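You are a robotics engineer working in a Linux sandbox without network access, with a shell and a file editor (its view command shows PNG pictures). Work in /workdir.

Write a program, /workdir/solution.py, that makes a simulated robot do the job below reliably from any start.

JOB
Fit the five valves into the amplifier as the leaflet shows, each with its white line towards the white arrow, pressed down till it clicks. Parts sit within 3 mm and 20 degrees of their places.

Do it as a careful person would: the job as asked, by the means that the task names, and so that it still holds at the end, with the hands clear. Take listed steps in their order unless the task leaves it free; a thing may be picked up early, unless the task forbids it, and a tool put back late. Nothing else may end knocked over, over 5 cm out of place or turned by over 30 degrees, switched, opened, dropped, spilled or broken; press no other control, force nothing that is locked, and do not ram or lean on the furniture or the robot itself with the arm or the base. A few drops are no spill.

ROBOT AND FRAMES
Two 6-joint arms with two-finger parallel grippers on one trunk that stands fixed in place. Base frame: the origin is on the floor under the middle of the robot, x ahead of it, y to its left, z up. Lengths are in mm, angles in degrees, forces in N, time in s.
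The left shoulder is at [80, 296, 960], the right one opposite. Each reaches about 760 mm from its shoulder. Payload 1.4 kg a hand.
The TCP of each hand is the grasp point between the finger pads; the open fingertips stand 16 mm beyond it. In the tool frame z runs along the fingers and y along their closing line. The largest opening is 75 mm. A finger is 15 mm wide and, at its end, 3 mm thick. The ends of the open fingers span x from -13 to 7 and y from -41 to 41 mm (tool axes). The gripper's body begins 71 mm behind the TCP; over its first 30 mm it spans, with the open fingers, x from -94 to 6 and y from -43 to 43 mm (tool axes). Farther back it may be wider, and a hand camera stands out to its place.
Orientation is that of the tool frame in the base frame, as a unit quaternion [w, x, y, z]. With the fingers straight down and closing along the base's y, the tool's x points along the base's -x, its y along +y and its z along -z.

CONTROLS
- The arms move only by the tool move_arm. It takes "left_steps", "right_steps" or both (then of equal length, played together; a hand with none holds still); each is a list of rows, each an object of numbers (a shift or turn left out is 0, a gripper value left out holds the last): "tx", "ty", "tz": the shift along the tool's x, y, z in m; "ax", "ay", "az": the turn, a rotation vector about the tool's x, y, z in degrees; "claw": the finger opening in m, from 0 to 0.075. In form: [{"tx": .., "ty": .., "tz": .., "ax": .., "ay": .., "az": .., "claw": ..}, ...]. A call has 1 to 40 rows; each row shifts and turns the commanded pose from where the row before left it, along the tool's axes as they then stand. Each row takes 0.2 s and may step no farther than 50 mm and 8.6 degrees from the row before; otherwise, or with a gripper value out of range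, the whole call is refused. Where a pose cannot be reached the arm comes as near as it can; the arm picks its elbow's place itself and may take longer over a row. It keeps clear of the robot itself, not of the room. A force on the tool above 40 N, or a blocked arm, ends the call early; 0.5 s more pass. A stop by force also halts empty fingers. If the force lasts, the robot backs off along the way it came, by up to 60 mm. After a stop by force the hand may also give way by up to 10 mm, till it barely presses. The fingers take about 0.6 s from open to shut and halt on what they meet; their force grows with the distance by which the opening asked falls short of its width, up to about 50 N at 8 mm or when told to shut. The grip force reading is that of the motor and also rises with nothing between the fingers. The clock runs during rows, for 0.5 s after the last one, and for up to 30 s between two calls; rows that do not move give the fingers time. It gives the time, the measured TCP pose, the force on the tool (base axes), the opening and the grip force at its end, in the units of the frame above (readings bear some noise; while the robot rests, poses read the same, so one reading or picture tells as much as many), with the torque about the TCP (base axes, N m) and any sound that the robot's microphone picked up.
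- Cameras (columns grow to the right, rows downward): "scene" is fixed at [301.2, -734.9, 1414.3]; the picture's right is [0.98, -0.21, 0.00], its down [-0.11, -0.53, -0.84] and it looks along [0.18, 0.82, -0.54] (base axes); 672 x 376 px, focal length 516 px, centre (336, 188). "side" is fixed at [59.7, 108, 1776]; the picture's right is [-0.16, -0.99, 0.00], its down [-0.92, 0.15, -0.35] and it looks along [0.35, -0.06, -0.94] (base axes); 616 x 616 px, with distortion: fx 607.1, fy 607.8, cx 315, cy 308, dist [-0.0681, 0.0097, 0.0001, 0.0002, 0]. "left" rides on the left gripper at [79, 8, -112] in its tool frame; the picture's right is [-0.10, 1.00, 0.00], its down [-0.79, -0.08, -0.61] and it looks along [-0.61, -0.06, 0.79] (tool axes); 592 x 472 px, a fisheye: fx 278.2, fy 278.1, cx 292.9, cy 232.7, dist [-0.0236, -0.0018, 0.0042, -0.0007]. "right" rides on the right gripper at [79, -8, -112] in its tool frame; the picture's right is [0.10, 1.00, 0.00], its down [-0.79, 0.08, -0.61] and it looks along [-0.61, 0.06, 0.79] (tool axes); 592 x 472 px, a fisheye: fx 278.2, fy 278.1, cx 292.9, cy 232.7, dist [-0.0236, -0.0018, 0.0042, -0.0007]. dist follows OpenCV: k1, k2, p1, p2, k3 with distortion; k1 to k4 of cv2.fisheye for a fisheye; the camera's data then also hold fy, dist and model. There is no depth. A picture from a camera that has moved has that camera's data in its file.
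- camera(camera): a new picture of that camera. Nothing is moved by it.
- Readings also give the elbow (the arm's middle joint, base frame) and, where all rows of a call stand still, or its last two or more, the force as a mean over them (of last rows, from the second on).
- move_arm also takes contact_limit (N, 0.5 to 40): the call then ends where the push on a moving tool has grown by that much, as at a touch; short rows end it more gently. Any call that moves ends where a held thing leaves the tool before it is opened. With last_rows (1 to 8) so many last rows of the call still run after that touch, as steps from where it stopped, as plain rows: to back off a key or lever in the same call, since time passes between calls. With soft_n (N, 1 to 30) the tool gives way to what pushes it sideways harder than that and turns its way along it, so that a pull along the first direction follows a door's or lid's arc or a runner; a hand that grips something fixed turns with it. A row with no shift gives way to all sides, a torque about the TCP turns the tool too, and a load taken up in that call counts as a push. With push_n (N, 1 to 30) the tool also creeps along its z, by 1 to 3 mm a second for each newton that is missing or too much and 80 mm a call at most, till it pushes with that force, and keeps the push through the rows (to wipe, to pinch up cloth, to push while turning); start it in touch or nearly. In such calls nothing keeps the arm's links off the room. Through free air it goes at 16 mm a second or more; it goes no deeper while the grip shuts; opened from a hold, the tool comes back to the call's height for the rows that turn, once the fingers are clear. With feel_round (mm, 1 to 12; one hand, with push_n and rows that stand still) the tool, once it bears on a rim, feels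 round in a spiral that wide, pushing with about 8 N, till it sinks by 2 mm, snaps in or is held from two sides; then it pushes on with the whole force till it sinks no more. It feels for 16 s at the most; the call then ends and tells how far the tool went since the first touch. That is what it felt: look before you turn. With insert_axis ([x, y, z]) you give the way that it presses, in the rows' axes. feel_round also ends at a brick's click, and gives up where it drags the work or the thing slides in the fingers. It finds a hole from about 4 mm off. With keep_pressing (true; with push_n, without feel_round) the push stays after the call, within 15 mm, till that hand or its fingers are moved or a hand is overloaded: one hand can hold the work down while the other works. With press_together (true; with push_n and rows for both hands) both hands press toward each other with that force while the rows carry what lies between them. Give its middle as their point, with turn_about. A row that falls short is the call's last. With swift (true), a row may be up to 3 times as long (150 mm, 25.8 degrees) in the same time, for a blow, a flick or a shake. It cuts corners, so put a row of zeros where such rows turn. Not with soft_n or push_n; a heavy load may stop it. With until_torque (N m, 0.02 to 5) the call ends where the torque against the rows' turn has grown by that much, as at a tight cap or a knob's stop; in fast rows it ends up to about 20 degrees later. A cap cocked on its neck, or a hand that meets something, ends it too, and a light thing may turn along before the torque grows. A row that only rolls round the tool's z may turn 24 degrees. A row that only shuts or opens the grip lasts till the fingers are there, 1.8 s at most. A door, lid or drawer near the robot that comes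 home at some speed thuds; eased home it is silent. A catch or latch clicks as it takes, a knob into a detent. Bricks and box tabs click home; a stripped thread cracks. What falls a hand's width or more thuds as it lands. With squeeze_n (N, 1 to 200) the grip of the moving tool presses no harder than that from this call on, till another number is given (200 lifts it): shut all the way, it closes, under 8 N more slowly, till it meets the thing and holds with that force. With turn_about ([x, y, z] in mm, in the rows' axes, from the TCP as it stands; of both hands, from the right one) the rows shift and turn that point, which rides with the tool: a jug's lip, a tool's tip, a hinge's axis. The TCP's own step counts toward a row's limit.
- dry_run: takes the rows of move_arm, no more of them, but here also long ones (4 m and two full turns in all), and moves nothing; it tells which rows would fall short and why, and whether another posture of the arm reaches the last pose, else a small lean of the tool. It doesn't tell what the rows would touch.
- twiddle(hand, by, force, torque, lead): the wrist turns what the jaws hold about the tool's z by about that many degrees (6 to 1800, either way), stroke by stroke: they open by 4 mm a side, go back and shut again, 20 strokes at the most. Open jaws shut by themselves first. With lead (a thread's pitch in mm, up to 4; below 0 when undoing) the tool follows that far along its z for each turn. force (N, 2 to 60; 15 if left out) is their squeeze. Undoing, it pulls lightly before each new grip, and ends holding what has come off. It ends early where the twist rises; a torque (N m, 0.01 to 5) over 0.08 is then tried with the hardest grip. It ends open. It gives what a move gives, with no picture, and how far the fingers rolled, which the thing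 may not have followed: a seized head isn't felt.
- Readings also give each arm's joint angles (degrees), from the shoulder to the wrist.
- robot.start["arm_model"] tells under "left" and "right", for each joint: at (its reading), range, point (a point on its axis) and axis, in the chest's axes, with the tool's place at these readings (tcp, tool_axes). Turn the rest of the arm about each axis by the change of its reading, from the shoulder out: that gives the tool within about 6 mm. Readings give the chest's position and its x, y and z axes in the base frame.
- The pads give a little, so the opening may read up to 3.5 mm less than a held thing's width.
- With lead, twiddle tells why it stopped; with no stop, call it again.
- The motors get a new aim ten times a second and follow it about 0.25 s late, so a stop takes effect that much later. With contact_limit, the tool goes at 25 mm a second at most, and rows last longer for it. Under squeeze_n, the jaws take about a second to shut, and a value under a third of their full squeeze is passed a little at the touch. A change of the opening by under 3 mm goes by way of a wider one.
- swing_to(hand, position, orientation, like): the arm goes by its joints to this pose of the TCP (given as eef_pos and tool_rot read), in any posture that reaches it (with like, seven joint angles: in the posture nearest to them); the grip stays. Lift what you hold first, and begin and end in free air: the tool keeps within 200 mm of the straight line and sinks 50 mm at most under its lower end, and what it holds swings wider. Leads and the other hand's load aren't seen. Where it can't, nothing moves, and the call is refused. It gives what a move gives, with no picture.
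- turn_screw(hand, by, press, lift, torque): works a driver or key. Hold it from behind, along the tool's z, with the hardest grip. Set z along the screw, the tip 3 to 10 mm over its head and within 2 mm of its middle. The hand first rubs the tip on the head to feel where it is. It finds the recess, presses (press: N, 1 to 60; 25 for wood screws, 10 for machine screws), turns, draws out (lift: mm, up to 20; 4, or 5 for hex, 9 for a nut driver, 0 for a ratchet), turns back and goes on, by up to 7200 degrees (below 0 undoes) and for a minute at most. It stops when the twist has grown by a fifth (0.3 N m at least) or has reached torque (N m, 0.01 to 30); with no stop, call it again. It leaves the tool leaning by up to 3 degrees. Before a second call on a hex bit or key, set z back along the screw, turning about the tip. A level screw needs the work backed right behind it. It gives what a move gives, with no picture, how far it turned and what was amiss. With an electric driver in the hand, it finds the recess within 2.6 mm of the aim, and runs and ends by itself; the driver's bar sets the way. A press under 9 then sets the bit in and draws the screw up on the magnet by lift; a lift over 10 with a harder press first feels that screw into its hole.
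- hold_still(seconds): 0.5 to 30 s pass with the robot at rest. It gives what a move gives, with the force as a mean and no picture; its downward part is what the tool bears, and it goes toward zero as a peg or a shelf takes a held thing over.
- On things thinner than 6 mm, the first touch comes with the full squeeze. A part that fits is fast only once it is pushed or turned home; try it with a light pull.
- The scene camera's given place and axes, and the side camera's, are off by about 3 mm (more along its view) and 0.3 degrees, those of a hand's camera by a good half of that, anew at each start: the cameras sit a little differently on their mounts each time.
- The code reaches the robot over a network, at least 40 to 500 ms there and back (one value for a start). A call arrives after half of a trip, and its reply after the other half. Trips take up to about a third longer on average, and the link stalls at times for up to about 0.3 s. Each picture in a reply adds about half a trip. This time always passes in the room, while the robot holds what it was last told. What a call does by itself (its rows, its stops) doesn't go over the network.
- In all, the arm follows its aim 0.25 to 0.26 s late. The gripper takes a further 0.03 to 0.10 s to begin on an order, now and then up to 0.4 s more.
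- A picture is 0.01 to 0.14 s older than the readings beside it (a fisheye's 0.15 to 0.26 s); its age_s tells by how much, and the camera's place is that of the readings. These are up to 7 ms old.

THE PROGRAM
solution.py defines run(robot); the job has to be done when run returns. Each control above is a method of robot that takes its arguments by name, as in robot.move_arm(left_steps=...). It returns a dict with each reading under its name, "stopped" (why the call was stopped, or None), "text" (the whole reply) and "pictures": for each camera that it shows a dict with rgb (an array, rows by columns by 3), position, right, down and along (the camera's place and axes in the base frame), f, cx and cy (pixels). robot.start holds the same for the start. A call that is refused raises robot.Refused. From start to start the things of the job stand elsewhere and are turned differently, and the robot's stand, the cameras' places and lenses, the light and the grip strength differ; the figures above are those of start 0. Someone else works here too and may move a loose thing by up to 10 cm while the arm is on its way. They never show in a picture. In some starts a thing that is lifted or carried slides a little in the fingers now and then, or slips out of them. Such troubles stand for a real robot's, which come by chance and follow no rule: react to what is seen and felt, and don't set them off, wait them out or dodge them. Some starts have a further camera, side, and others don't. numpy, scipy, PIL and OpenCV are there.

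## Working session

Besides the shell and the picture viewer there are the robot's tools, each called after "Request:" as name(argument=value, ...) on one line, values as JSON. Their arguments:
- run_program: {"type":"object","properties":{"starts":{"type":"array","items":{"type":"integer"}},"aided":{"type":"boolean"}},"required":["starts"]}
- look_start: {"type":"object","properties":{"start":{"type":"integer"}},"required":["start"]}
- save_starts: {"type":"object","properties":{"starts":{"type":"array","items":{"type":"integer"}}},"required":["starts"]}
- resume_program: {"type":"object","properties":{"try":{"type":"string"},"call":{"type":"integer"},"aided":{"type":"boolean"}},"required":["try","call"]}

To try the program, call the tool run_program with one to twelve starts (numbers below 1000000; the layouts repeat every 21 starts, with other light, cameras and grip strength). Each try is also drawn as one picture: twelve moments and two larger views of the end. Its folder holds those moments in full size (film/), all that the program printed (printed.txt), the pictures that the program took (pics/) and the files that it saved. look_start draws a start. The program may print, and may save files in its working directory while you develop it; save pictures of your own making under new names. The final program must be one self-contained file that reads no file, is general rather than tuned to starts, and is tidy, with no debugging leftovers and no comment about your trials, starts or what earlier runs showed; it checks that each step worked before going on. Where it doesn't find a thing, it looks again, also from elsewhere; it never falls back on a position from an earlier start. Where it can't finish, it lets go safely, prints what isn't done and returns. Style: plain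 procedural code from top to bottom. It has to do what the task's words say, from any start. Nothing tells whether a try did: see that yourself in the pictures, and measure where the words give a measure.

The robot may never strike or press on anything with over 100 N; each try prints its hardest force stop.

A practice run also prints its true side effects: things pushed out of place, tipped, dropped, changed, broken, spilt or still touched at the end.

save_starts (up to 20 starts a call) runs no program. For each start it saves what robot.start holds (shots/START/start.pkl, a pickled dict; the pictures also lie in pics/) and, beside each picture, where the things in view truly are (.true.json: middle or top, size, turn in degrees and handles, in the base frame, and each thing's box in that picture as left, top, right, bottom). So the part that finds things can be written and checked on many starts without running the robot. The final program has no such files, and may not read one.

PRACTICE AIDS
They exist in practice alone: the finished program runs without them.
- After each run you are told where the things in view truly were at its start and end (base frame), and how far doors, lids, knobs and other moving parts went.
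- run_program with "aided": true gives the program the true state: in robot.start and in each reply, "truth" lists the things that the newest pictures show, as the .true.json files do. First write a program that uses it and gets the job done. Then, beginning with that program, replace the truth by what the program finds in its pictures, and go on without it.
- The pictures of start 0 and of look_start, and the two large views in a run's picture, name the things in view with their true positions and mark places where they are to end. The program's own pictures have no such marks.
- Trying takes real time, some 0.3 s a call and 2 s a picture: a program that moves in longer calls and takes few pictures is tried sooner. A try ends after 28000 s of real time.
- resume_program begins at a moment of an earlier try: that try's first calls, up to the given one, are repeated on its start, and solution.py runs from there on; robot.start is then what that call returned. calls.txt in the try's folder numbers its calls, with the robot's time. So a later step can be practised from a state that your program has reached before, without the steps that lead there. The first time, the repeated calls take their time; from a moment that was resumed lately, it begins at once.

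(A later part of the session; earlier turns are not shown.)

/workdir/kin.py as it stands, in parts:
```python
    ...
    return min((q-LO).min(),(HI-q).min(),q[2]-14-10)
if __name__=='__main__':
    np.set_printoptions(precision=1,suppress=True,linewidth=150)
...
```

```bash
cd /workdir; ls runs/003_start0 runs/003_start0/pics | head -90; cat runs/003_start0/calls.txt | cut -c1-150 | head -12; head -40 runs/003_start0/printed.txt | cut -c1-200
```

```text
runs/003_start0:
calls.txt
film
film.png
log.pkl
pics
printed.txt
solution.py

runs/003_start0/pics:
000_left.json
000_left.png
000_right.json
000_right.png
000_scene.json
000_scene.png
000_side.json
000_side.png
012_right.json
012_right.png
014_right.json
014_right.png
016_right.json
016_right.png
019_right.json
019_right.png
020_scene.json
020_scene.png
021_side.json
021_side.png
023_right.json
023_right.png
027_left.json
027_left.png
029_left.json
029_left.png
032_left.json
032_left.png
033_scene.json
033_scene.png
036_left.json
036_left.png
039_left.json
039_left.png
042_left.json
042_left.png
045_left.json
045_left.png
1 2.3 s move_arm
2 3.4 s move_arm
3 4.4 s move_arm
4 5.4 s move_arm
5 6.5 s move_arm
6 7.5 s move_arm
7 8.6 s move_arm
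8 9.6 s move_arm
9 10.7 s move_arm
10 11.1 s camera
11 13.0 s move_arm
12 13.4 s camera
go right t 2.3 err [-4.9  1.7 -3.8] [ 0.1  2.3 -0.9] F [4.2, 2.2, 2.4] q [19.0, 2.0, 0.0, 100.3, 51.5, 99.0, 17.8] None []
time_s: 2.3
left_eef_pos: [311.8, 243.3, 1030.6]
left_tool_rot: [0.004, 0.004, 1.0, 0.002]
left_ft_force: [0.2, 0.5, 0.5]
left_wrist_torque: [-0.02, 0.0, -0.01]
left_gripper_width: 75.1
left_gripper_force: 0.0
left_joint angles: [11.0, 7.0, 0.0, 85.5, 87.1, 90.2, 10.5]
left_elbow: [109.8, 291.8, 1219.2]
right_eef_pos: [395.1, -198.3, 996.2]
right_tool_rot: [0.239, 0.008, 0.971, -0.001]
right_ft_force: [4.2, 2.2, 2.4]
right_wrist_torque: [0.0, 0.08, 0.01]
right_gripper_width: 74.8
right_gripper_force: 0.1
right_joint angles: [19.0, 2.0, 0.0, 100.3, 51.5, 99.0, 17.8]
right_elbow: [89.0, -292.7, 1224.8]
right joints allow a turn about the tool's z of: [100.0, -140.0]
chest position: [-0.1, 0.1, 960.0]
chest axes: [[1.0, 0.0, 0.0], [0.0, 1.0, 0.0], [0.0, 0.0, 1.0]]
zero right t 3.4 err [-0.3  2.2 -2.5] [0.  1.3 0. ] F [4.7, 1.6, 1.0] q [18.9, 2.0, 0.0, 100.3, 50.3, 99.0, 16.7] None []
zero right t 4.4 err [-0.3  2.1 -2.5] [0.  1.3 0. ] F [2.6, 1.7, 0.3] q [18.9, 2.0, 0.0, 100.3, 50.3, 99.0, 16.7] None []
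zero right t 5.4 err [-0.4  2.1 -2.5] [0.  1.3 0. ] F [4.4, 2.0, 2.4] q [18.9, 2.0, 0.0, 100.3, 50.3, 99.0, 16.7] None []
1mm right t 6.5 err [-0.2  2.3 -2.5] [0.  1.2 0. ] F [3.9, 2.1, 2.2] q [19.0, 2.0, 0.0, 100.4, 50.2, 99.0, 16.7] None []
1mm right t 7.5 err [-0.6  3.  -2.3] [-0.   1.2  0.1] F [3.0, 2.2, 1.0] q [19.1, 2.0, 0.0, 100.4, 50.2, 99.0, 16.8] None []
1mm right t 8.6 err [-0.7  3.4 -2.4] [0.1 1.2 0.3] F [3.4, 0.1, 1.5] q [19.1, 2.0, 0.0, 100.4, 50.2, 99.0, 16.8] None []
5mm right t 9.6 err [-1.5  6.3 -2.3] [-0.   1.2  0.6] F [2.6, 0.4, 0.8] q [19.6, 2.0, 0.0, 100.4, 50.2, 99.1, 16.8] None []
5mm right t 10.7 err [-2.7 10.9 -2.5] [-0.   1.   0.9] F [-0.5, -1.6, 0.2] q [20.5, 2.0, 0.0, 100.4, 50.2, 99.4, 17.3] None []
taken
go right t 13.0 err [-0.4 -1.5  8.5] [ 0.7  0.3 -1. ] F [1.4, -1.1, 1.1] q [22.7, 15.8, 0.0, 104.5, 17.3, 106.0, 17.8] None []
go right t 15.0 err [ 3.4 -0.8  1.8] [-0.1 -0.3 -0.6] F [0.3, -0.7, 1.8] q [22.9, 22.3, 0.0, 112.4, 2.5, 106.5, 16.8] None []
go right t 17.1 err [-1.  -5.8 -4.7] [-0.7 -0.7 -1.5] F [-5.2, -2.7, 1.3] q [27.9, 25.8, 0.0, 109.5, -0.3, 97.3, 6.0] None []
go right t 20.7 err [12.9  9.2  4.4] [ 0.5 -3.4  3.1] F [-6.4, -2.6, -0.4] q [21.0, 31.9, 0.0, 81.3, 44.4, 96.7, 16.7] None []
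go right t 23.3 err [4.3 1.1 3.5] [-0.3  1.3 -2.1] F [3.8, 1.8, 2.6] q [9.9, 0.2, 0.0, 100.9, 50.7, 95.9, 10.4] None []
go left t 25.1 err [-10.    0.2  -6.3] [-0.5  3.9  0.1] F [3.5, -0.7, 0.5] q [11.2, 0.3, 0.0, 113.7, 40.2, 94.6, 10.4] None []
go left t 27.1 err [ 7.8 -3.  10.7] [-0.4 -2.4 -0.3] F [-0.3, -0.3, 2.1] q [10.7, 1.6, 0.0, 127.2, 19.2, 95.3, 8.9] None []
go left t 29.1 err [5.1 0.7 0.3] [ 0.2 -1.   0.2] F [-0.8, -0.8, 2.0] q [10.4, 10.0, 0.0, 133.9, 5.6, 95.6, 8.9] None []
go left t 32.0 err [ 5.7 -0.9 -9.7] [ 0.1 -1.2 -0.1] F [0.4, 0.0, -2.3] q [10.6, -1.7, 0.0, 118.0, 32.9, 95.6, 8.9] None []
go left t 33.8 err [0.9 0.4 5.4] [0.2 0.5 1. ] F [2.7, -2.6, 0.5] q [35.3, -8.5, 0.0, 120.2, 39.0, 93.1, 5.6] None []
```

```bash
cd /workdir; cat > mont.py <<'E'
import sys,cv2,numpy as np
def mont(ims,cols,out,scale=1,labels=None):
    ims=[cv2.resize(i,None,fx=scale,fy=scale,interpolation=cv2.INTER_CUBIC if scale>1 else cv2.INTER_AREA) for i in ims]
    h=max(i.shape[0] for i in ims);w=max(i.shape[1] for i in ims)
    rows=(len(ims)+cols-1)//cols
    M=np.zeros((rows*h,cols*w,3),np.uint8)
    for k,i in enumerate(ims):
        if i.ndim==2: i=np.dstack([i]*3)
        M[k//cols*h:k//cols*h+i.shape[0],k%cols*w:k%cols*w+i.shape[1]]=i
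        if labels: cv2.putText(M,str(labels[k]),(k%cols*w+3,k//cols*h+14),0,0.45,(0,255,255),1)
    cv2.imwrite(out,M)
if __name__=='__main__':
    cols=int(sys.argv[1]);scale=float(sys.argv[2]);fs=sys.argv[3:]
    mont([cv2.imread(f) for f in fs],cols,'/workdir/m.png',scale,[f.split('/')[-1] for f in fs])
E
cd runs/003_start0/pics; python3 /workdir/mont.py 2 1.5 014_right.png 016_right.png 019_right.png 023_right.png; cp /workdir/m.png /workdir/m1.png;  python3 /workdir/mont.py 2 1.5 029_left.png 032_left.png 039_left.png 045_left.png
```

```text
(no output)
```

View /workdir/m1.png

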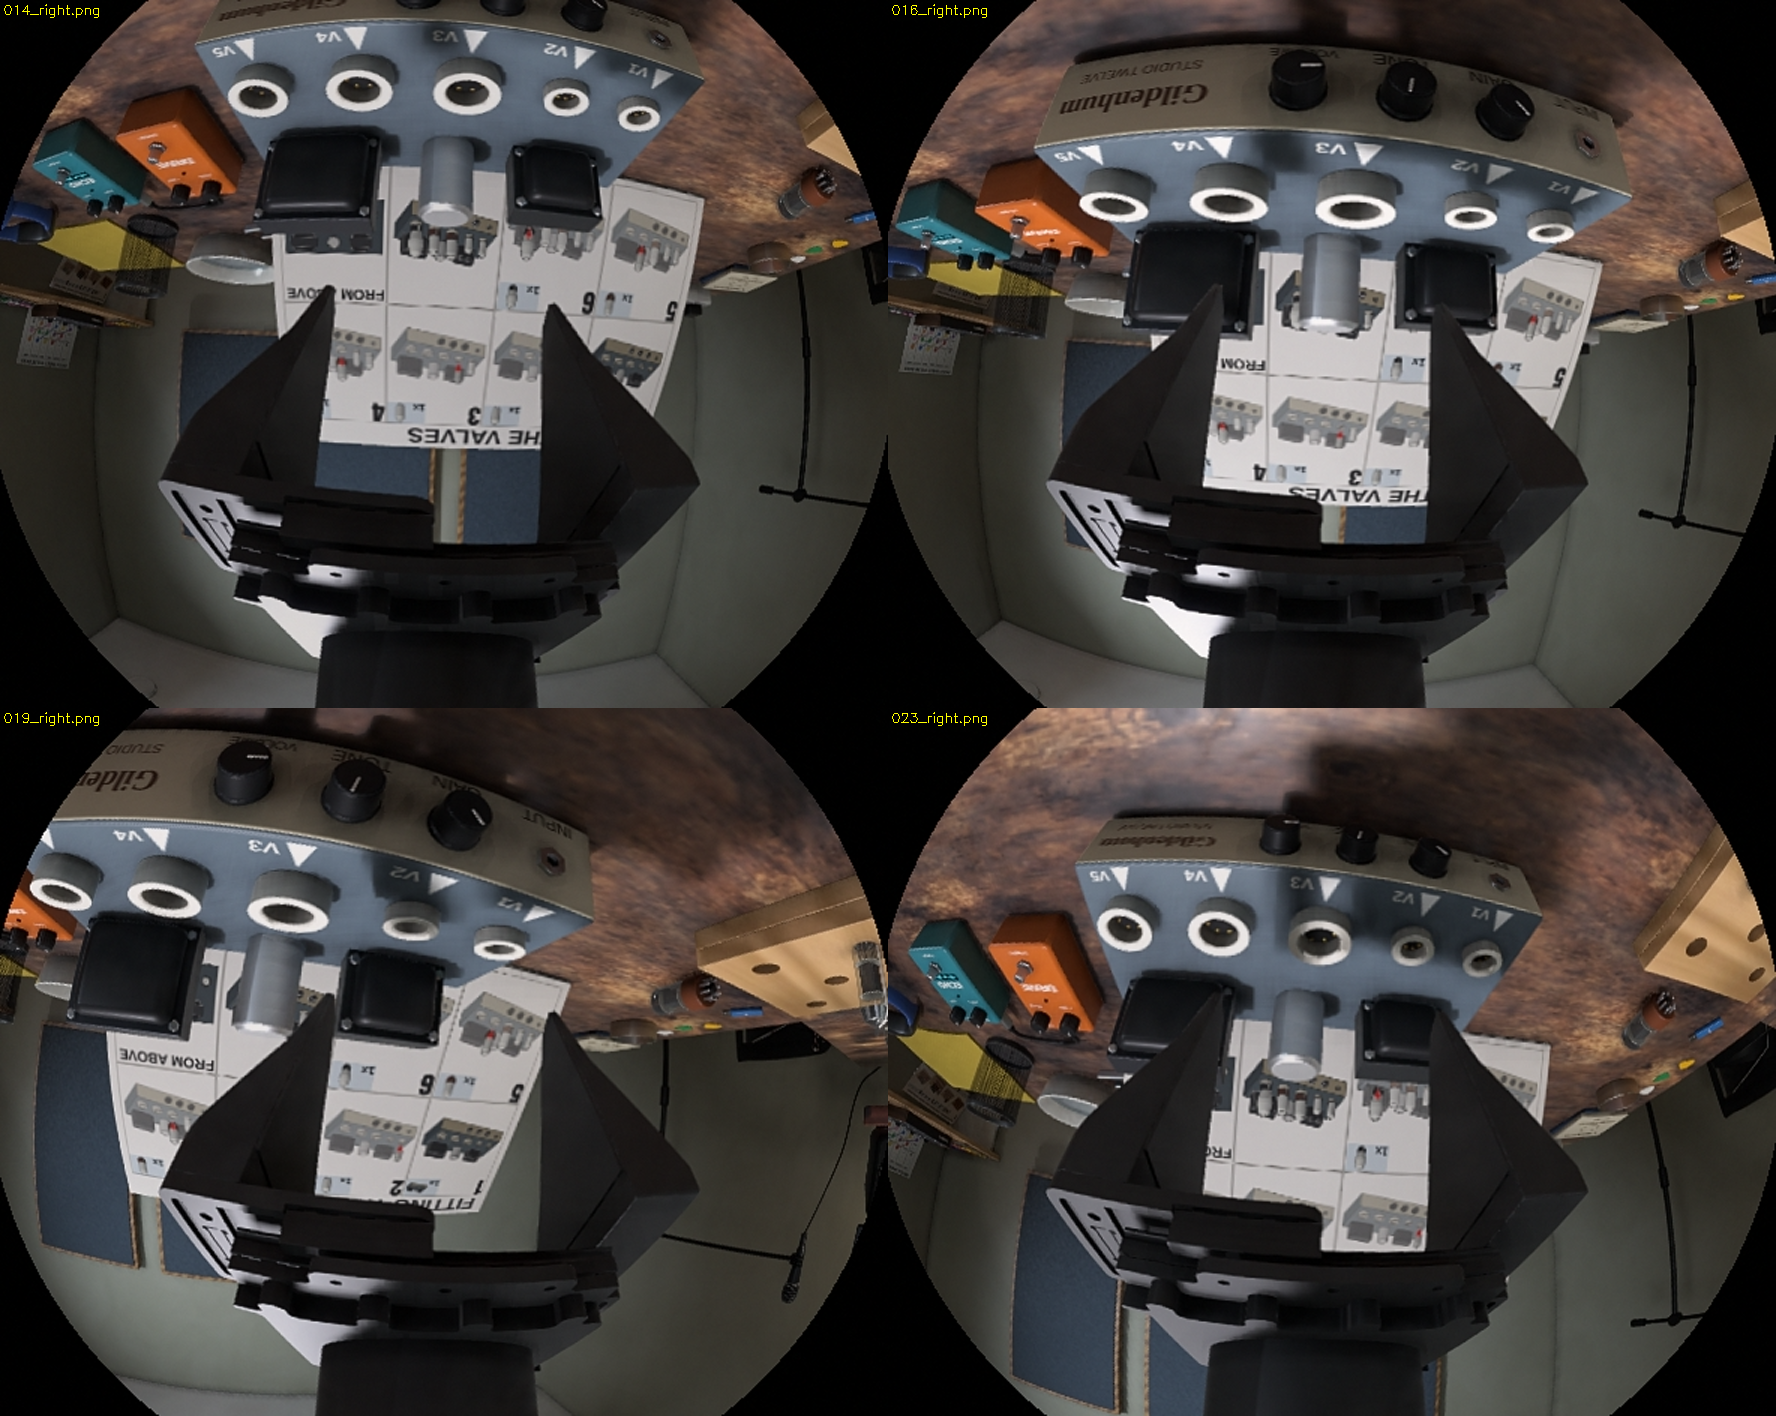

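View /workdir/m.png

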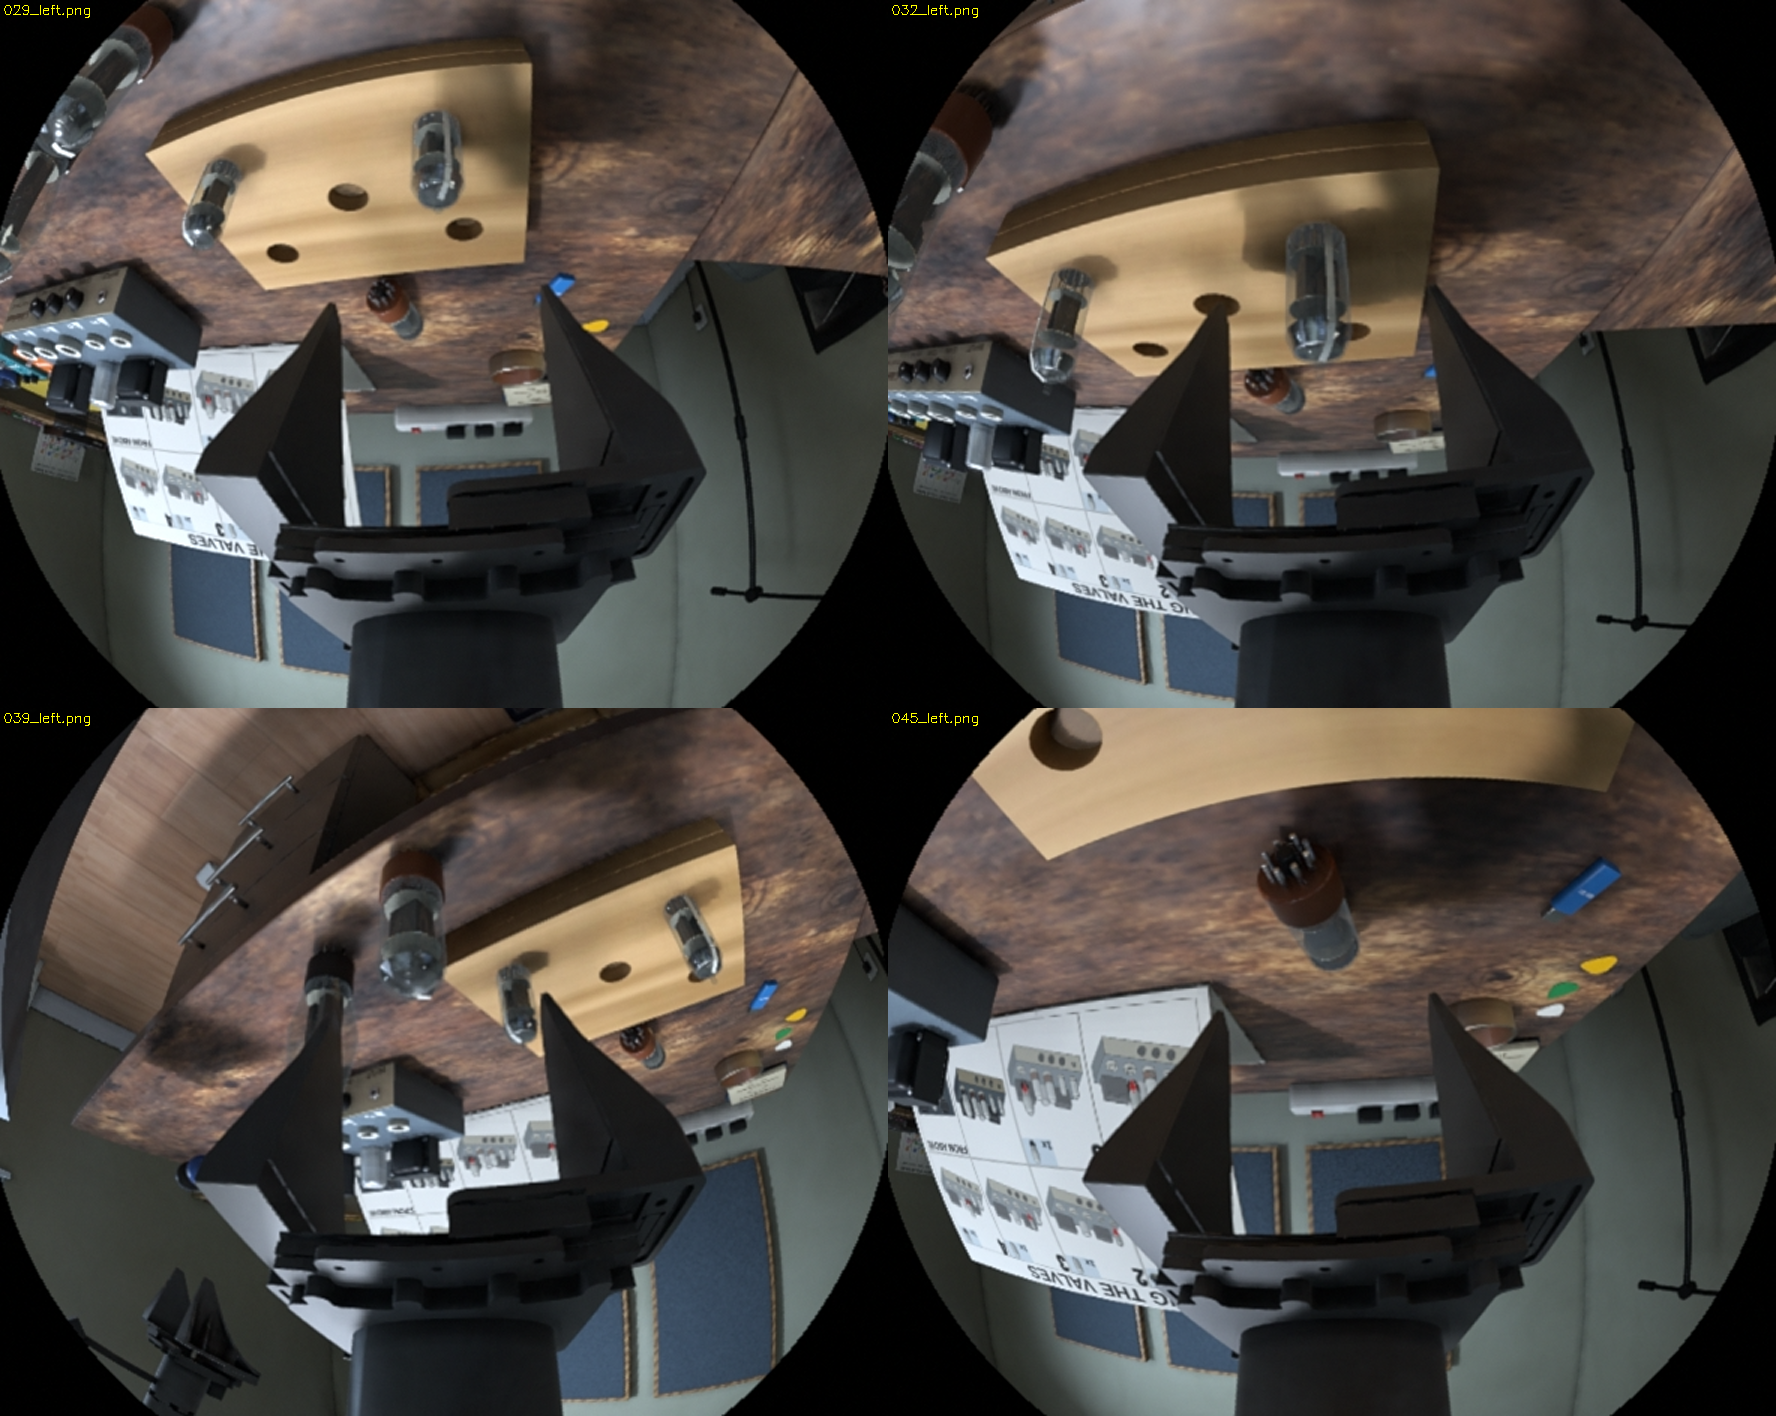

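```bash
cd /workdir/runs/003_start0/pics; python3 - <<'E'
import sys;sys.path.insert(0,'/workdir')
from mont import *
def c(f,x,y,w=130,h=130):
    im=cv2.imread(f)[max(0,y-h//2):y+h//2,x-w//2:x+w//2][::-1,::-1]
    return (255*(im/255.)**0.7).astype(np.uint8)
mont([c('032_left.png',285,195),c('029_left.png',292,110),c('039_left.png',275,145),c('045_left.png',280,130),c('014_right.png',340,60),c('023_right.png',320,150)],3,'/workdir/m.png',4.5)
E
```

```text
(no output)
```

View /workdir/m.png

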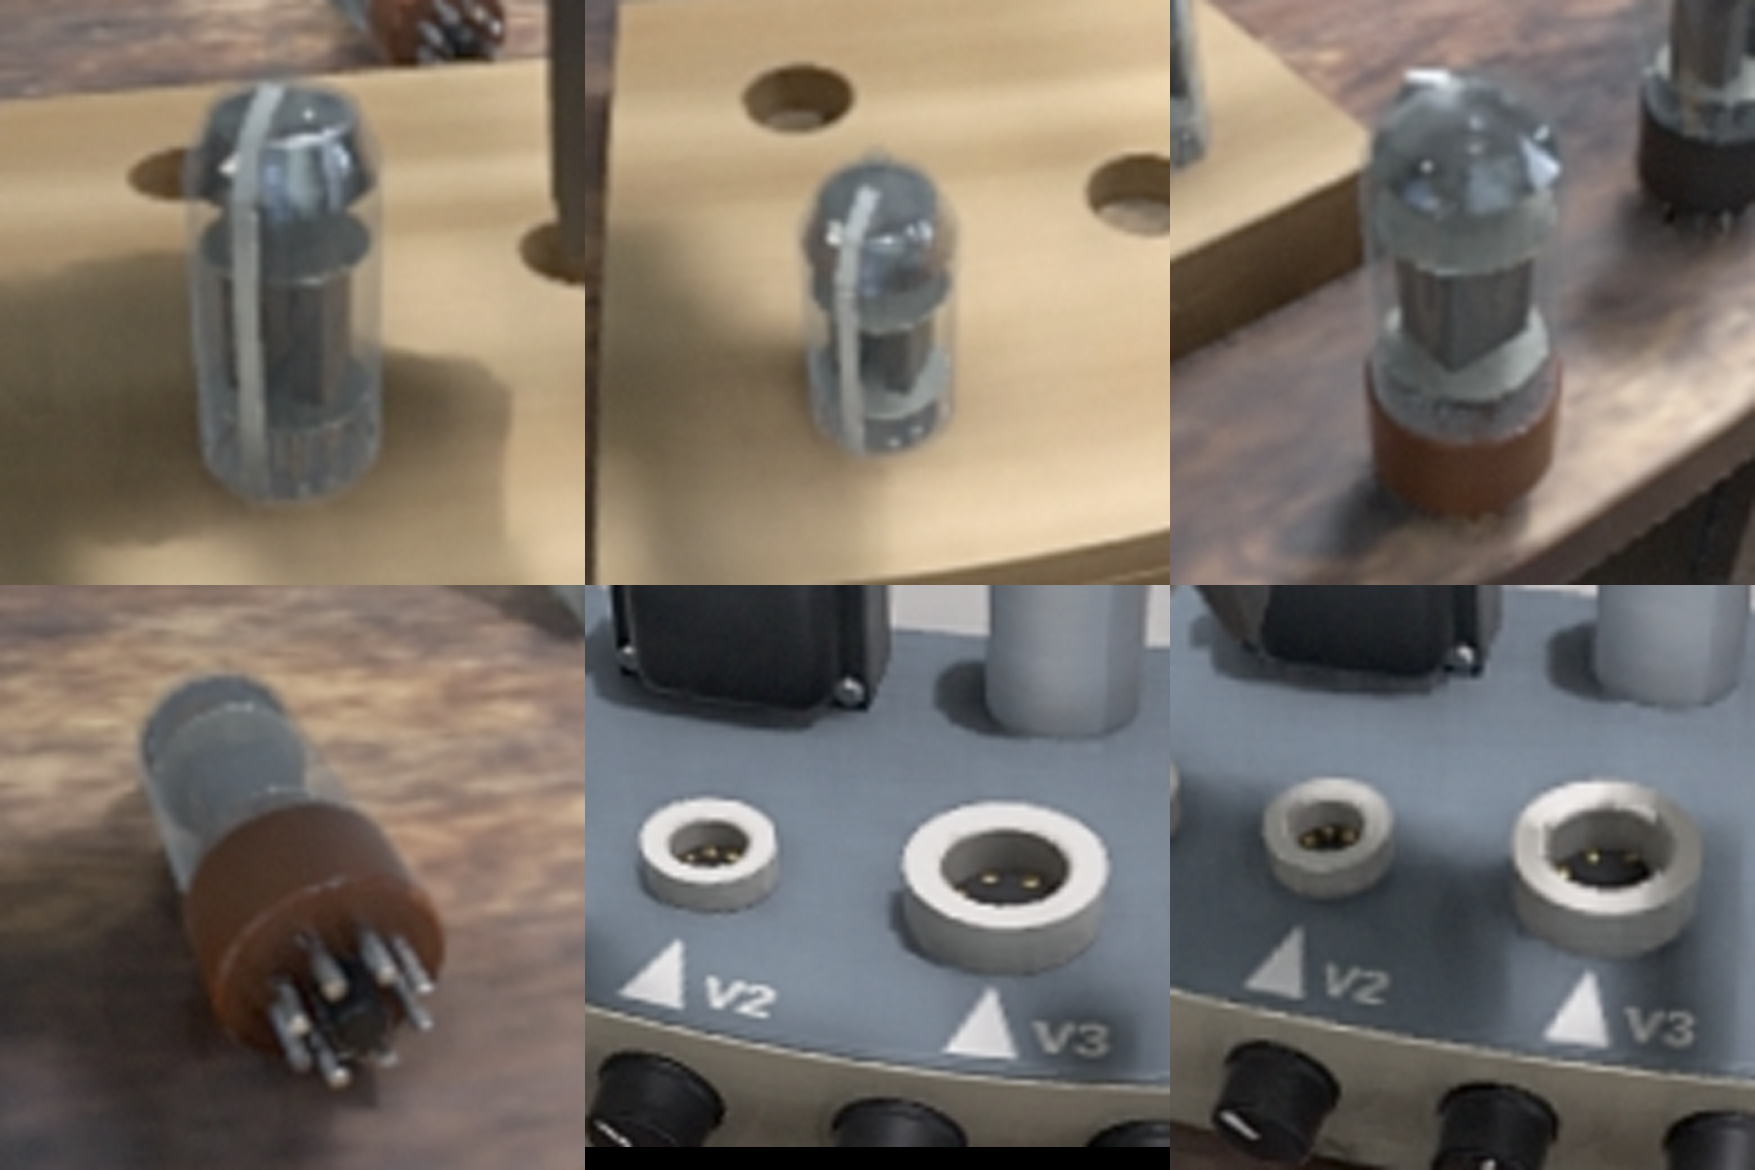

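```bash
cd /workdir; cat > vis.py <<'E'
import numpy as np,cv2,json,pickle
from scipy.spatial.transform import Rotation as Rot
from scipy.optimize import least_squares
from scipy.ndimage import map_coordinates
from mont import mont
from kin import *
np.set_printoptions(precision=2,suppress=True,linewidth=170)
def mkcam(p):
    R=np.array([p['right'],p['down'],p['along']],float).T
    u,_,v=np.linalg.svd(R)
    return dict(p=np.array(p['position'],float),R=u@v,f=np.array([p['f'],p.get('fy',p['f'])]),c=np.array([p['cx'],p['cy']]),k=np.array(p.get('dist',[0]*5),float),fish=p.get('model')=='fisheye',rgb=p.get('rgb'))
def load(path):
    p=json.load(open(path[:-4]+'.json'));p['rgb']=cv2.imread(path)[:,:,::-1].copy();return mkcam(p)
def project(c,P):
    d=(np.asarray(P,float)-c['p'])@c['R'];k=c['k']
    if c['fish']:
        r=np.maximum(np.hypot(d[...,0],d[...,1]),1e-9);t=np.arctan2(r,d[...,2]);t2=t*t
        s=t*(1+t2*(k[0]+t2*(k[1]+t2*(k[2]+t2*k[3]))))/r
        return d[...,:2]*s[...,None]*c['f']+c['c']
    x=d[...,:2]/np.maximum(d[...,2:],1e-3);r2=np.minimum((x**2).sum(-1,keepdims=True),2)
    return x*(1+r2*(k[0]+r2*k[1]))*c['f']+c['c']
def rays(c,uv):
    x=(np.asarray(uv,float)-c['c'])/c['f'];k=c['k'];rd=np.maximum(np.linalg.norm(x,axis=-1,keepdims=True),1e-9);t=rd
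    for i in range(6):
        t2=t*t
        t=rd/(1+t2*(k[0]+t2*(k[1]+t2*(k[2]+t2*k[3])))) if c['fish'] else rd/(1+t2*(k[0]+t2*k[1]))
    if not c['fish']: t=np.arctan(t)
    return np.concatenate([x/rd*np.sin(t),np.cos(t)],-1)@c['R'].T
def onplane(c,uv,z):
    d=rays(c,uv);return c['p']+d*((z-c['p'][2])/d[...,2:])
def ortho(c,x0,x1,y0,y1,z,res,img=None):
    X,Y=np.meshgrid(np.arange(x1,x0,-res),np.arange(y1,y0,-res),indexing='ij')
    uv=project(c,np.dstack([X,Y,np.full_like(X,z,dtype=float)])).astype(np.float32)
    return cv2.remap(c['rgb'] if img is None else img,uv[...,0],uv[...,1],cv2.INTER_CUBIC)
def moved(c,x,about=None):
    Q=Rot.from_rotvec(np.radians(x[3:6])).as_matrix();a=c['p'] if about is None else about
    return dict(c,p=Q@(c['p']-a)+a+x[:3],R=Q@c['R'])
E
cat > t1.py <<'E'
from vis import *
D='runs/003_start0/pics/'
# hand-picked: ring centres V1..V5, chassis front-top corners (left,right), back-left top corner, front bottom corners
obs={'014_right.png':{0:(637,117),1:(566,100),2:(467,92),3:(359,89),4:(258,95),5:(703,79),6:(195,44),'o':(0,0)},
'016_right.png':{0:(1549,232),1:(1469,216),2:(1355,208),3:(1228,204),4:(1113,205),5:(1631,196),6:(1034,146),7:(1611,127),8:(1067,67),'o':(888,0)},
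'019_right.png':{0:(499,949),1:(411,927),2:(287,913),3:(163,899),4:(61,894),5:(594,917),7:(583,832),'o':(0,708)},
'023_right.png':{0:(1482,960),1:(1411,947),2:(1319,940),3:(1219,930),4:(1128,929),5:(1541,915),6:(1078,861),7:(1510,860),8:(1116,817),'o':(888,708)}}
cams=[load(D+f) for f in obs]
def pts(g):
    return np.array([[g[0],g[1],g[6]],[g[0],g[2],g[6]],[g[0],g[3],g[7]],[g[0],g[4],g[7]],[g[0],g[5],g[7]],[g[8],125,g[9]],[g[8],-125,g[9]],[g[8],125,760],[g[8],-125,760]])+[550,-150,0]
def res(x):
    P=pts(x[:10]);r=[]
    for i,(f,o) in enumerate(obs.items()):
        c=moved(cams[i],x[10+6*i:16+6*i])
        for k,v in o.items():
            if k!='o': r+=list(project(c,P[k])-((np.array(v)-o['o']+.5)/1.5-.5))
        r+=list(x[10+6*i:16+6*i]*0.02)
    r.append((x[8]+55)*1)
    return r
s=least_squares(res,[-25,95,60,10,-40,-90,810,812,-55,800]+[0]*24)
print(s.x[:10]);print(s.x[10:].reshape(-1,6));print(np.std(s.fun))
ims=[ortho(moved(cams[i],s.x[10+6*i:16+6*i]),460,640,-290,-10,s.x[9],0.33)[:,:,::-1] for i in (0,3)]
d=pickle.load(open('shots/3/start.pkl','rb'));ims.append(ortho(mkcam(d['pictures']['side']),560,740,-240,40,s.x[9],0.33)[:,:,::-1])
d=pickle.load(open('shots/1/start.pkl','rb'));ims.append(ortho(mkcam(d['pictures']['side']),460,640,-240,40,s.x[9],0.33)[:,:,::-1])
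mont(ims,2,'m.png')
pickle.dump(s.x,open('t1.pkl','wb'))
E
python3 t1.py
```

```text
[  -6.61  108.24   62.26    7.72  -48.62 -105.01  806.17  809.58  -55.01  805.01]
[[ -4.44 -10.5  -10.71   1.8   -3.82   1.25]
 [  7.46  -9.95  -0.63   1.12   1.68   1.56]
 [ 10.22   0.83   2.32   1.09   2.55  -1.06]
 [  1.77  -3.87  -4.     1.59  -2.85   0.52]]
1.0180090165420763
```

View /workdir/m.png

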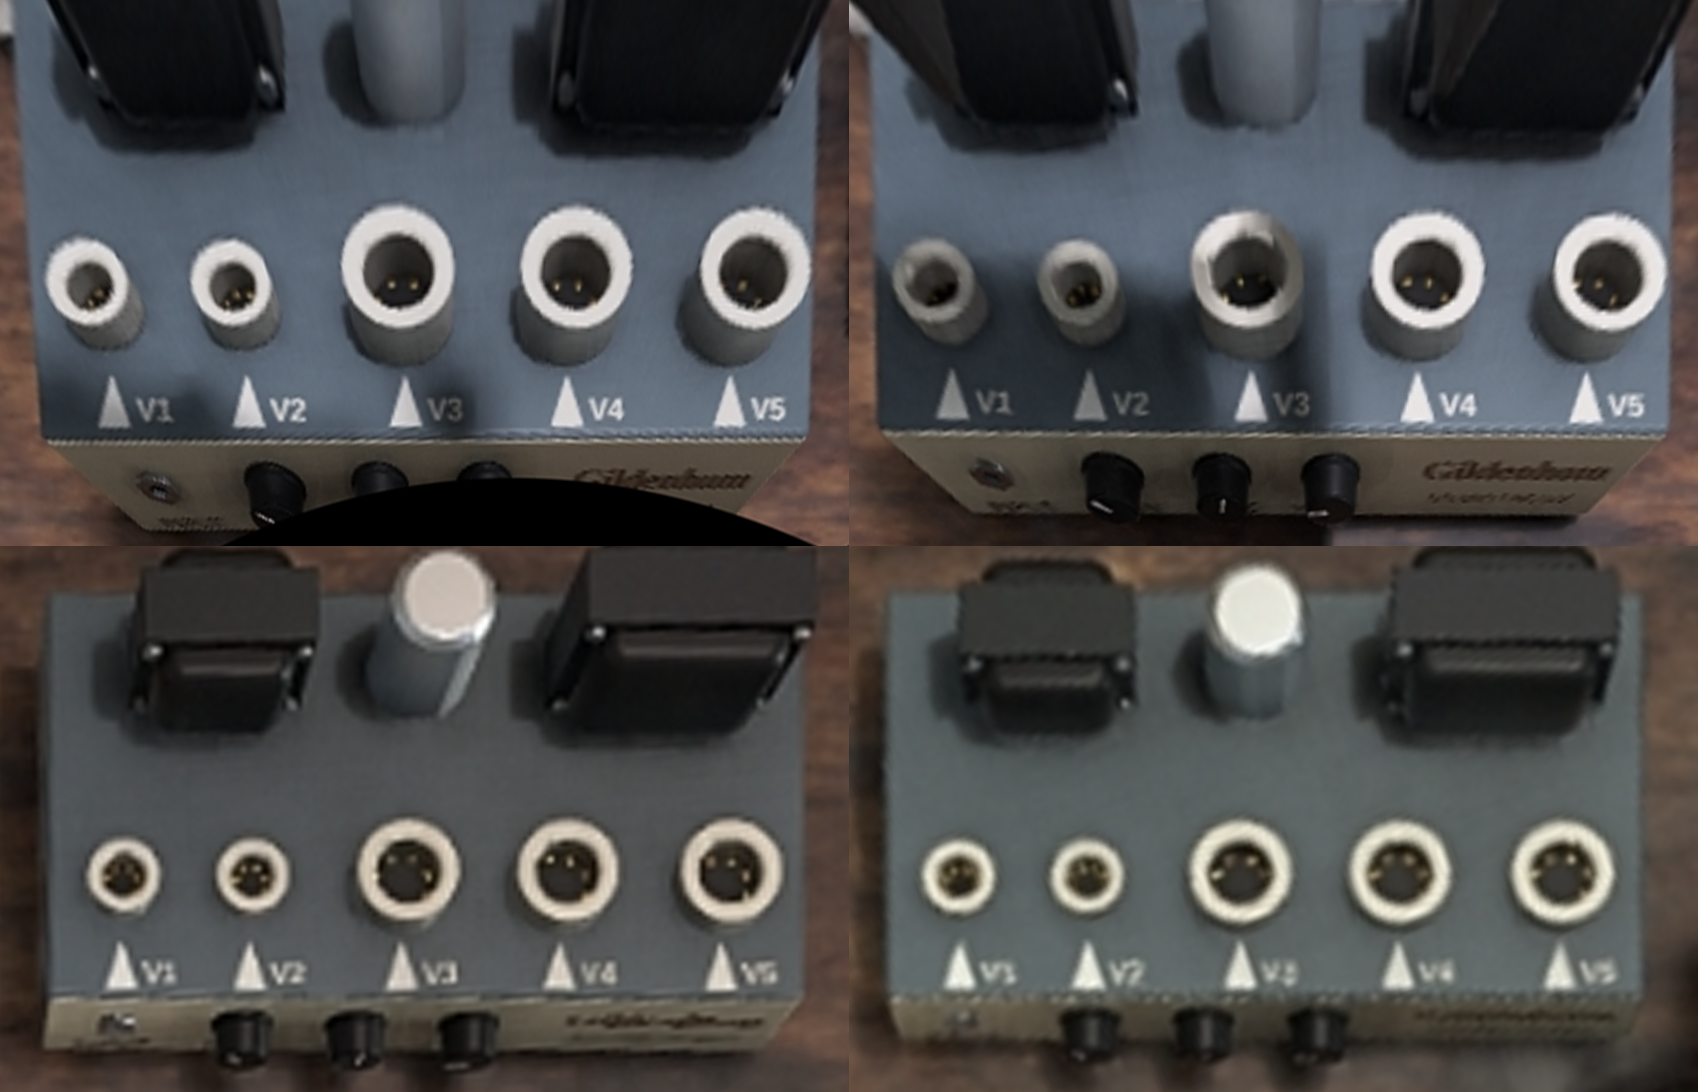

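```bash
cd /workdir; cat > edges.py <<'E'
from vis import *
def circle(c,r,n,inward):
    a=np.arange(n)*2*np.pi/n;u=np.c_[np.cos(a),np.sin(a),0*a]
    return np.hstack([c+r*u,np.c_[-u[:,1],u[:,0],0*a],-u if inward else u])
def line(a,b,n,across):
    a,b=np.array(a,float),np.array(b,float);s=(np.arange(n)[:,None]+.5)/n
    return np.hstack([a+s*(b-a),np.tile((b-a)/np.linalg.norm(b-a),(n,1)),np.tile(across,(n,1))])
def find_edges(c,img,M,reach):
    uv=project(c,M[:,:3]);t=project(c,M[:,:3]+.1*M[:,3:6])-uv;t/=np.linalg.norm(t,axis=1,keepdims=True)+1e-9
    n=np.c_[-t[:,1],t[:,0]];n*=np.where(((project(c,M[:,:3]+.1*M[:,6:9])-uv)*n).sum(1)<0,-1,1)[:,None]
    s=np.arange(-reach-1,reach+1.01,.5)
    q=uv[:,None]+s[None,:,None]*n[:,None]
    pr=sum(map_coordinates(img,[q[...,1]+k*t[:,1:],q[...,0]+k*t[:,:1]],order=1,mode='nearest') for k in(-.7,0,.7))/3
    g=pr[:,2:]-pr[:,:-2];s=s[1:-1]
    i=np.clip((g*np.exp(-.5*(s/(reach+.5))**2)).argmax(1),1,len(s)-2);r=np.arange(len(g))
    a,b,d=g[r,i-1],g[r,i],g[r,i+1]
    off=s[i]+.5*np.clip(.5*(a-d)/np.minimum(a-2*b+d,-1e-6),-1,1)
    ok=(b>=a)&(b>=d)&(uv[:,0]>3)&(uv[:,0]<img.shape[1]-4)&(uv[:,1]>3)&(uv[:,1]<img.shape[0]-4)
    return uv+off[:,None]*n,n,b*ok
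def gray(c): return cv2.GaussianBlur(c['rgb'].astype(np.float32).mean(2),(0,0),.6)
E
cat > t2.py <<'E'
from edges import *
D='runs/003_start0/pics/'
fs=['014_right.png','016_right.png','019_right.png','023_right.png']
cams=[load(D+f) for f in fs]
names='xs y1 y2 y3 y4 y5 zs zb ro_s ri_s ro_b ri_b xtip xbase hw xfront ztop'.split()
g0=np.array([-20,100,58,8,-44,-96,808,812,11.5,6.7,16.5,10.5,-40,-54,5,-57,800.])
def model(g):
    M=[]
    for i in range(5):
        b=i>1;c=np.array([g[0],g[1+i],g[6+b]])
        M+=[circle(c,g[8+2*b],28,True),circle(c,g[9+2*b],20,False)]
        tip,l,r=[g[12],g[1+i],g[16]],[g[13],g[1+i]+g[14],g[16]],[g[13],g[1+i]-g[14],g[16]]
        M+=[line(tip,l,7,[0,-1,0])[2:-1],line(tip,r,7,[0,1,0])[2:-1],line(l,r,5,[1,0,0])[1:-1]]
    M=np.vstack(M);M[:,:2]+=[550,-150];return M
obs={0:[(637,117),(566,100),(467,92),(359,89),(258,95),(703,79),(195,44)],1:np.array([(1549,232),(1469,216),(1355,208),(1228,204),(1113,205),(1631,196),(1034,146)])-(888,0),2:np.array([(499,949),(411,927),(287,913),(163,899),(61,894),(594,917)])-(0,708),3:np.array([(1482,960),(1411,947),(1319,940),(1219,930),(1128,929),(1541,915),(1078,861)])-(888,708)}
g=g0;P=np.array([[g[0],g[1+i],g[6+(i>1)]] for i in range(5)]+[[g[15],125,g[16]],[g[15],-125,g[16]]])+[550,-150,0]
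X=[]
for i,c in enumerate(cams):
    o=(np.array(obs[i])+.5)/1.5-.5
    s=least_squares(lambda x:np.r_[(project(moved(c,x),P[:len(o)])-o).ravel(),x*.02],np.zeros(6));X.append(s.x);print(s.x,np.std(s.fun))
x=np.r_[g0,np.ravel(X)];n=len(g0)
for it,reach in enumerate([5,4,3,2,2,1.5,1.5]):
    E=[find_edges(moved(c,x[n+6*i:n+6*i+6]),gray(c),model(x[:n]),reach) for i,c in enumerate(cams)]
    def res(x):
        M=model(x[:n])[:,:3];r=[]
        for i,c in enumerate(cams):
            q,nn,w=E[i];r.append(((project(moved(c,x[n+6*i:n+6*i+6]),M)-q)*nn).sum(1)*(w>6))
            o=(np.array(obs[i])+.5)/1.5-.5
            r.append((project(moved(c,x[n+6*i:n+6*i+6]),(np.array([[x[15],125,x[16]],[x[15],-125,x[16]]])+[550,-150,0])[:len(o)-5])-o[5:]).ravel())
        return np.r_[np.concatenate(r),(x[:n]-g0)*np.where(np.isin(np.arange(n),[15,16]),30,.01 if it>1 else 1)]
    s=least_squares(res,x,loss='cauchy',f_scale=.3+reach*.1);x=s.x
print(dict(zip(names,x[:n].round(2).tolist())),np.median(np.abs(s.fun)))
ims=[]
for i,c in enumerate(cams):
    xx=x[n+6*i:n+6*i+6];c2=moved(c,xx)
    tcp=c['p']+c['R']@np.array([0,-5,137.]);print(xx,'tcp err',c2['p']+c2['R']@np.array([0,-5,137.])-tcp)
    im=cv2.resize(c['rgb'][:200,60:500,::-1],None,fx=2,fy=2,interpolation=cv2.INTER_CUBIC)
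    for u in project(c2,model(x[:n])[:,:3]): cv2.circle(im,(int((u[0]-60)*2+1),int(u[1]*2+1)),1,(0,0,255),-1)
    ims.append(im)
mont(ims,2,'m.png')
E
python3 t2.py
```

```text
[10.07 -3.27 -2.47  0.75  2.18  0.31] 0.4907576854399765
[ 6.62 -2.59 -2.66  0.44  2.37  0.1 ] 0.5812945128048775
[ 9.54 -1.93 -0.92  0.91  2.96 -0.22] 0.2204247367185712
[13.4   3.29 -4.44  0.27  1.19 -0.19] 0.49978514360308607
{'xs': -16.37, 'y1': 103.46, 'y2': 59.84, 'y3': 8.0, 'y4': -45.66, 'y5': -100.3, 'zs': 807.48, 'zb': 811.77, 'ro_s': 11.93, 'ri_s': 7.31, 'ro_b': 16.65, 'ri_b': 10.96, 'xtip': -35.35, 'xbase': -51.79, 'hw': 5.44, 'xfront': -57.0, 'ztop': 800.0} 0.08590940288440067
[ 3.96 -3.95 -5.35  0.83  0.17  0.3 ] tcp err [ 3.87 -2.95 -5.67]
[ 3.24 -4.01 -6.46  0.63  0.66  0.22] tcp err [ 2.99 -3.27 -7.94]
[ 4.13 -1.18 -6.74  0.74  0.24 -0.34] tcp err [ 4.35 -1.64 -6.58]
[ 7.23 -0.49 -8.89  0.96 -0.98  0.33] tcp err [ 8.39  1.4  -6.68]
```

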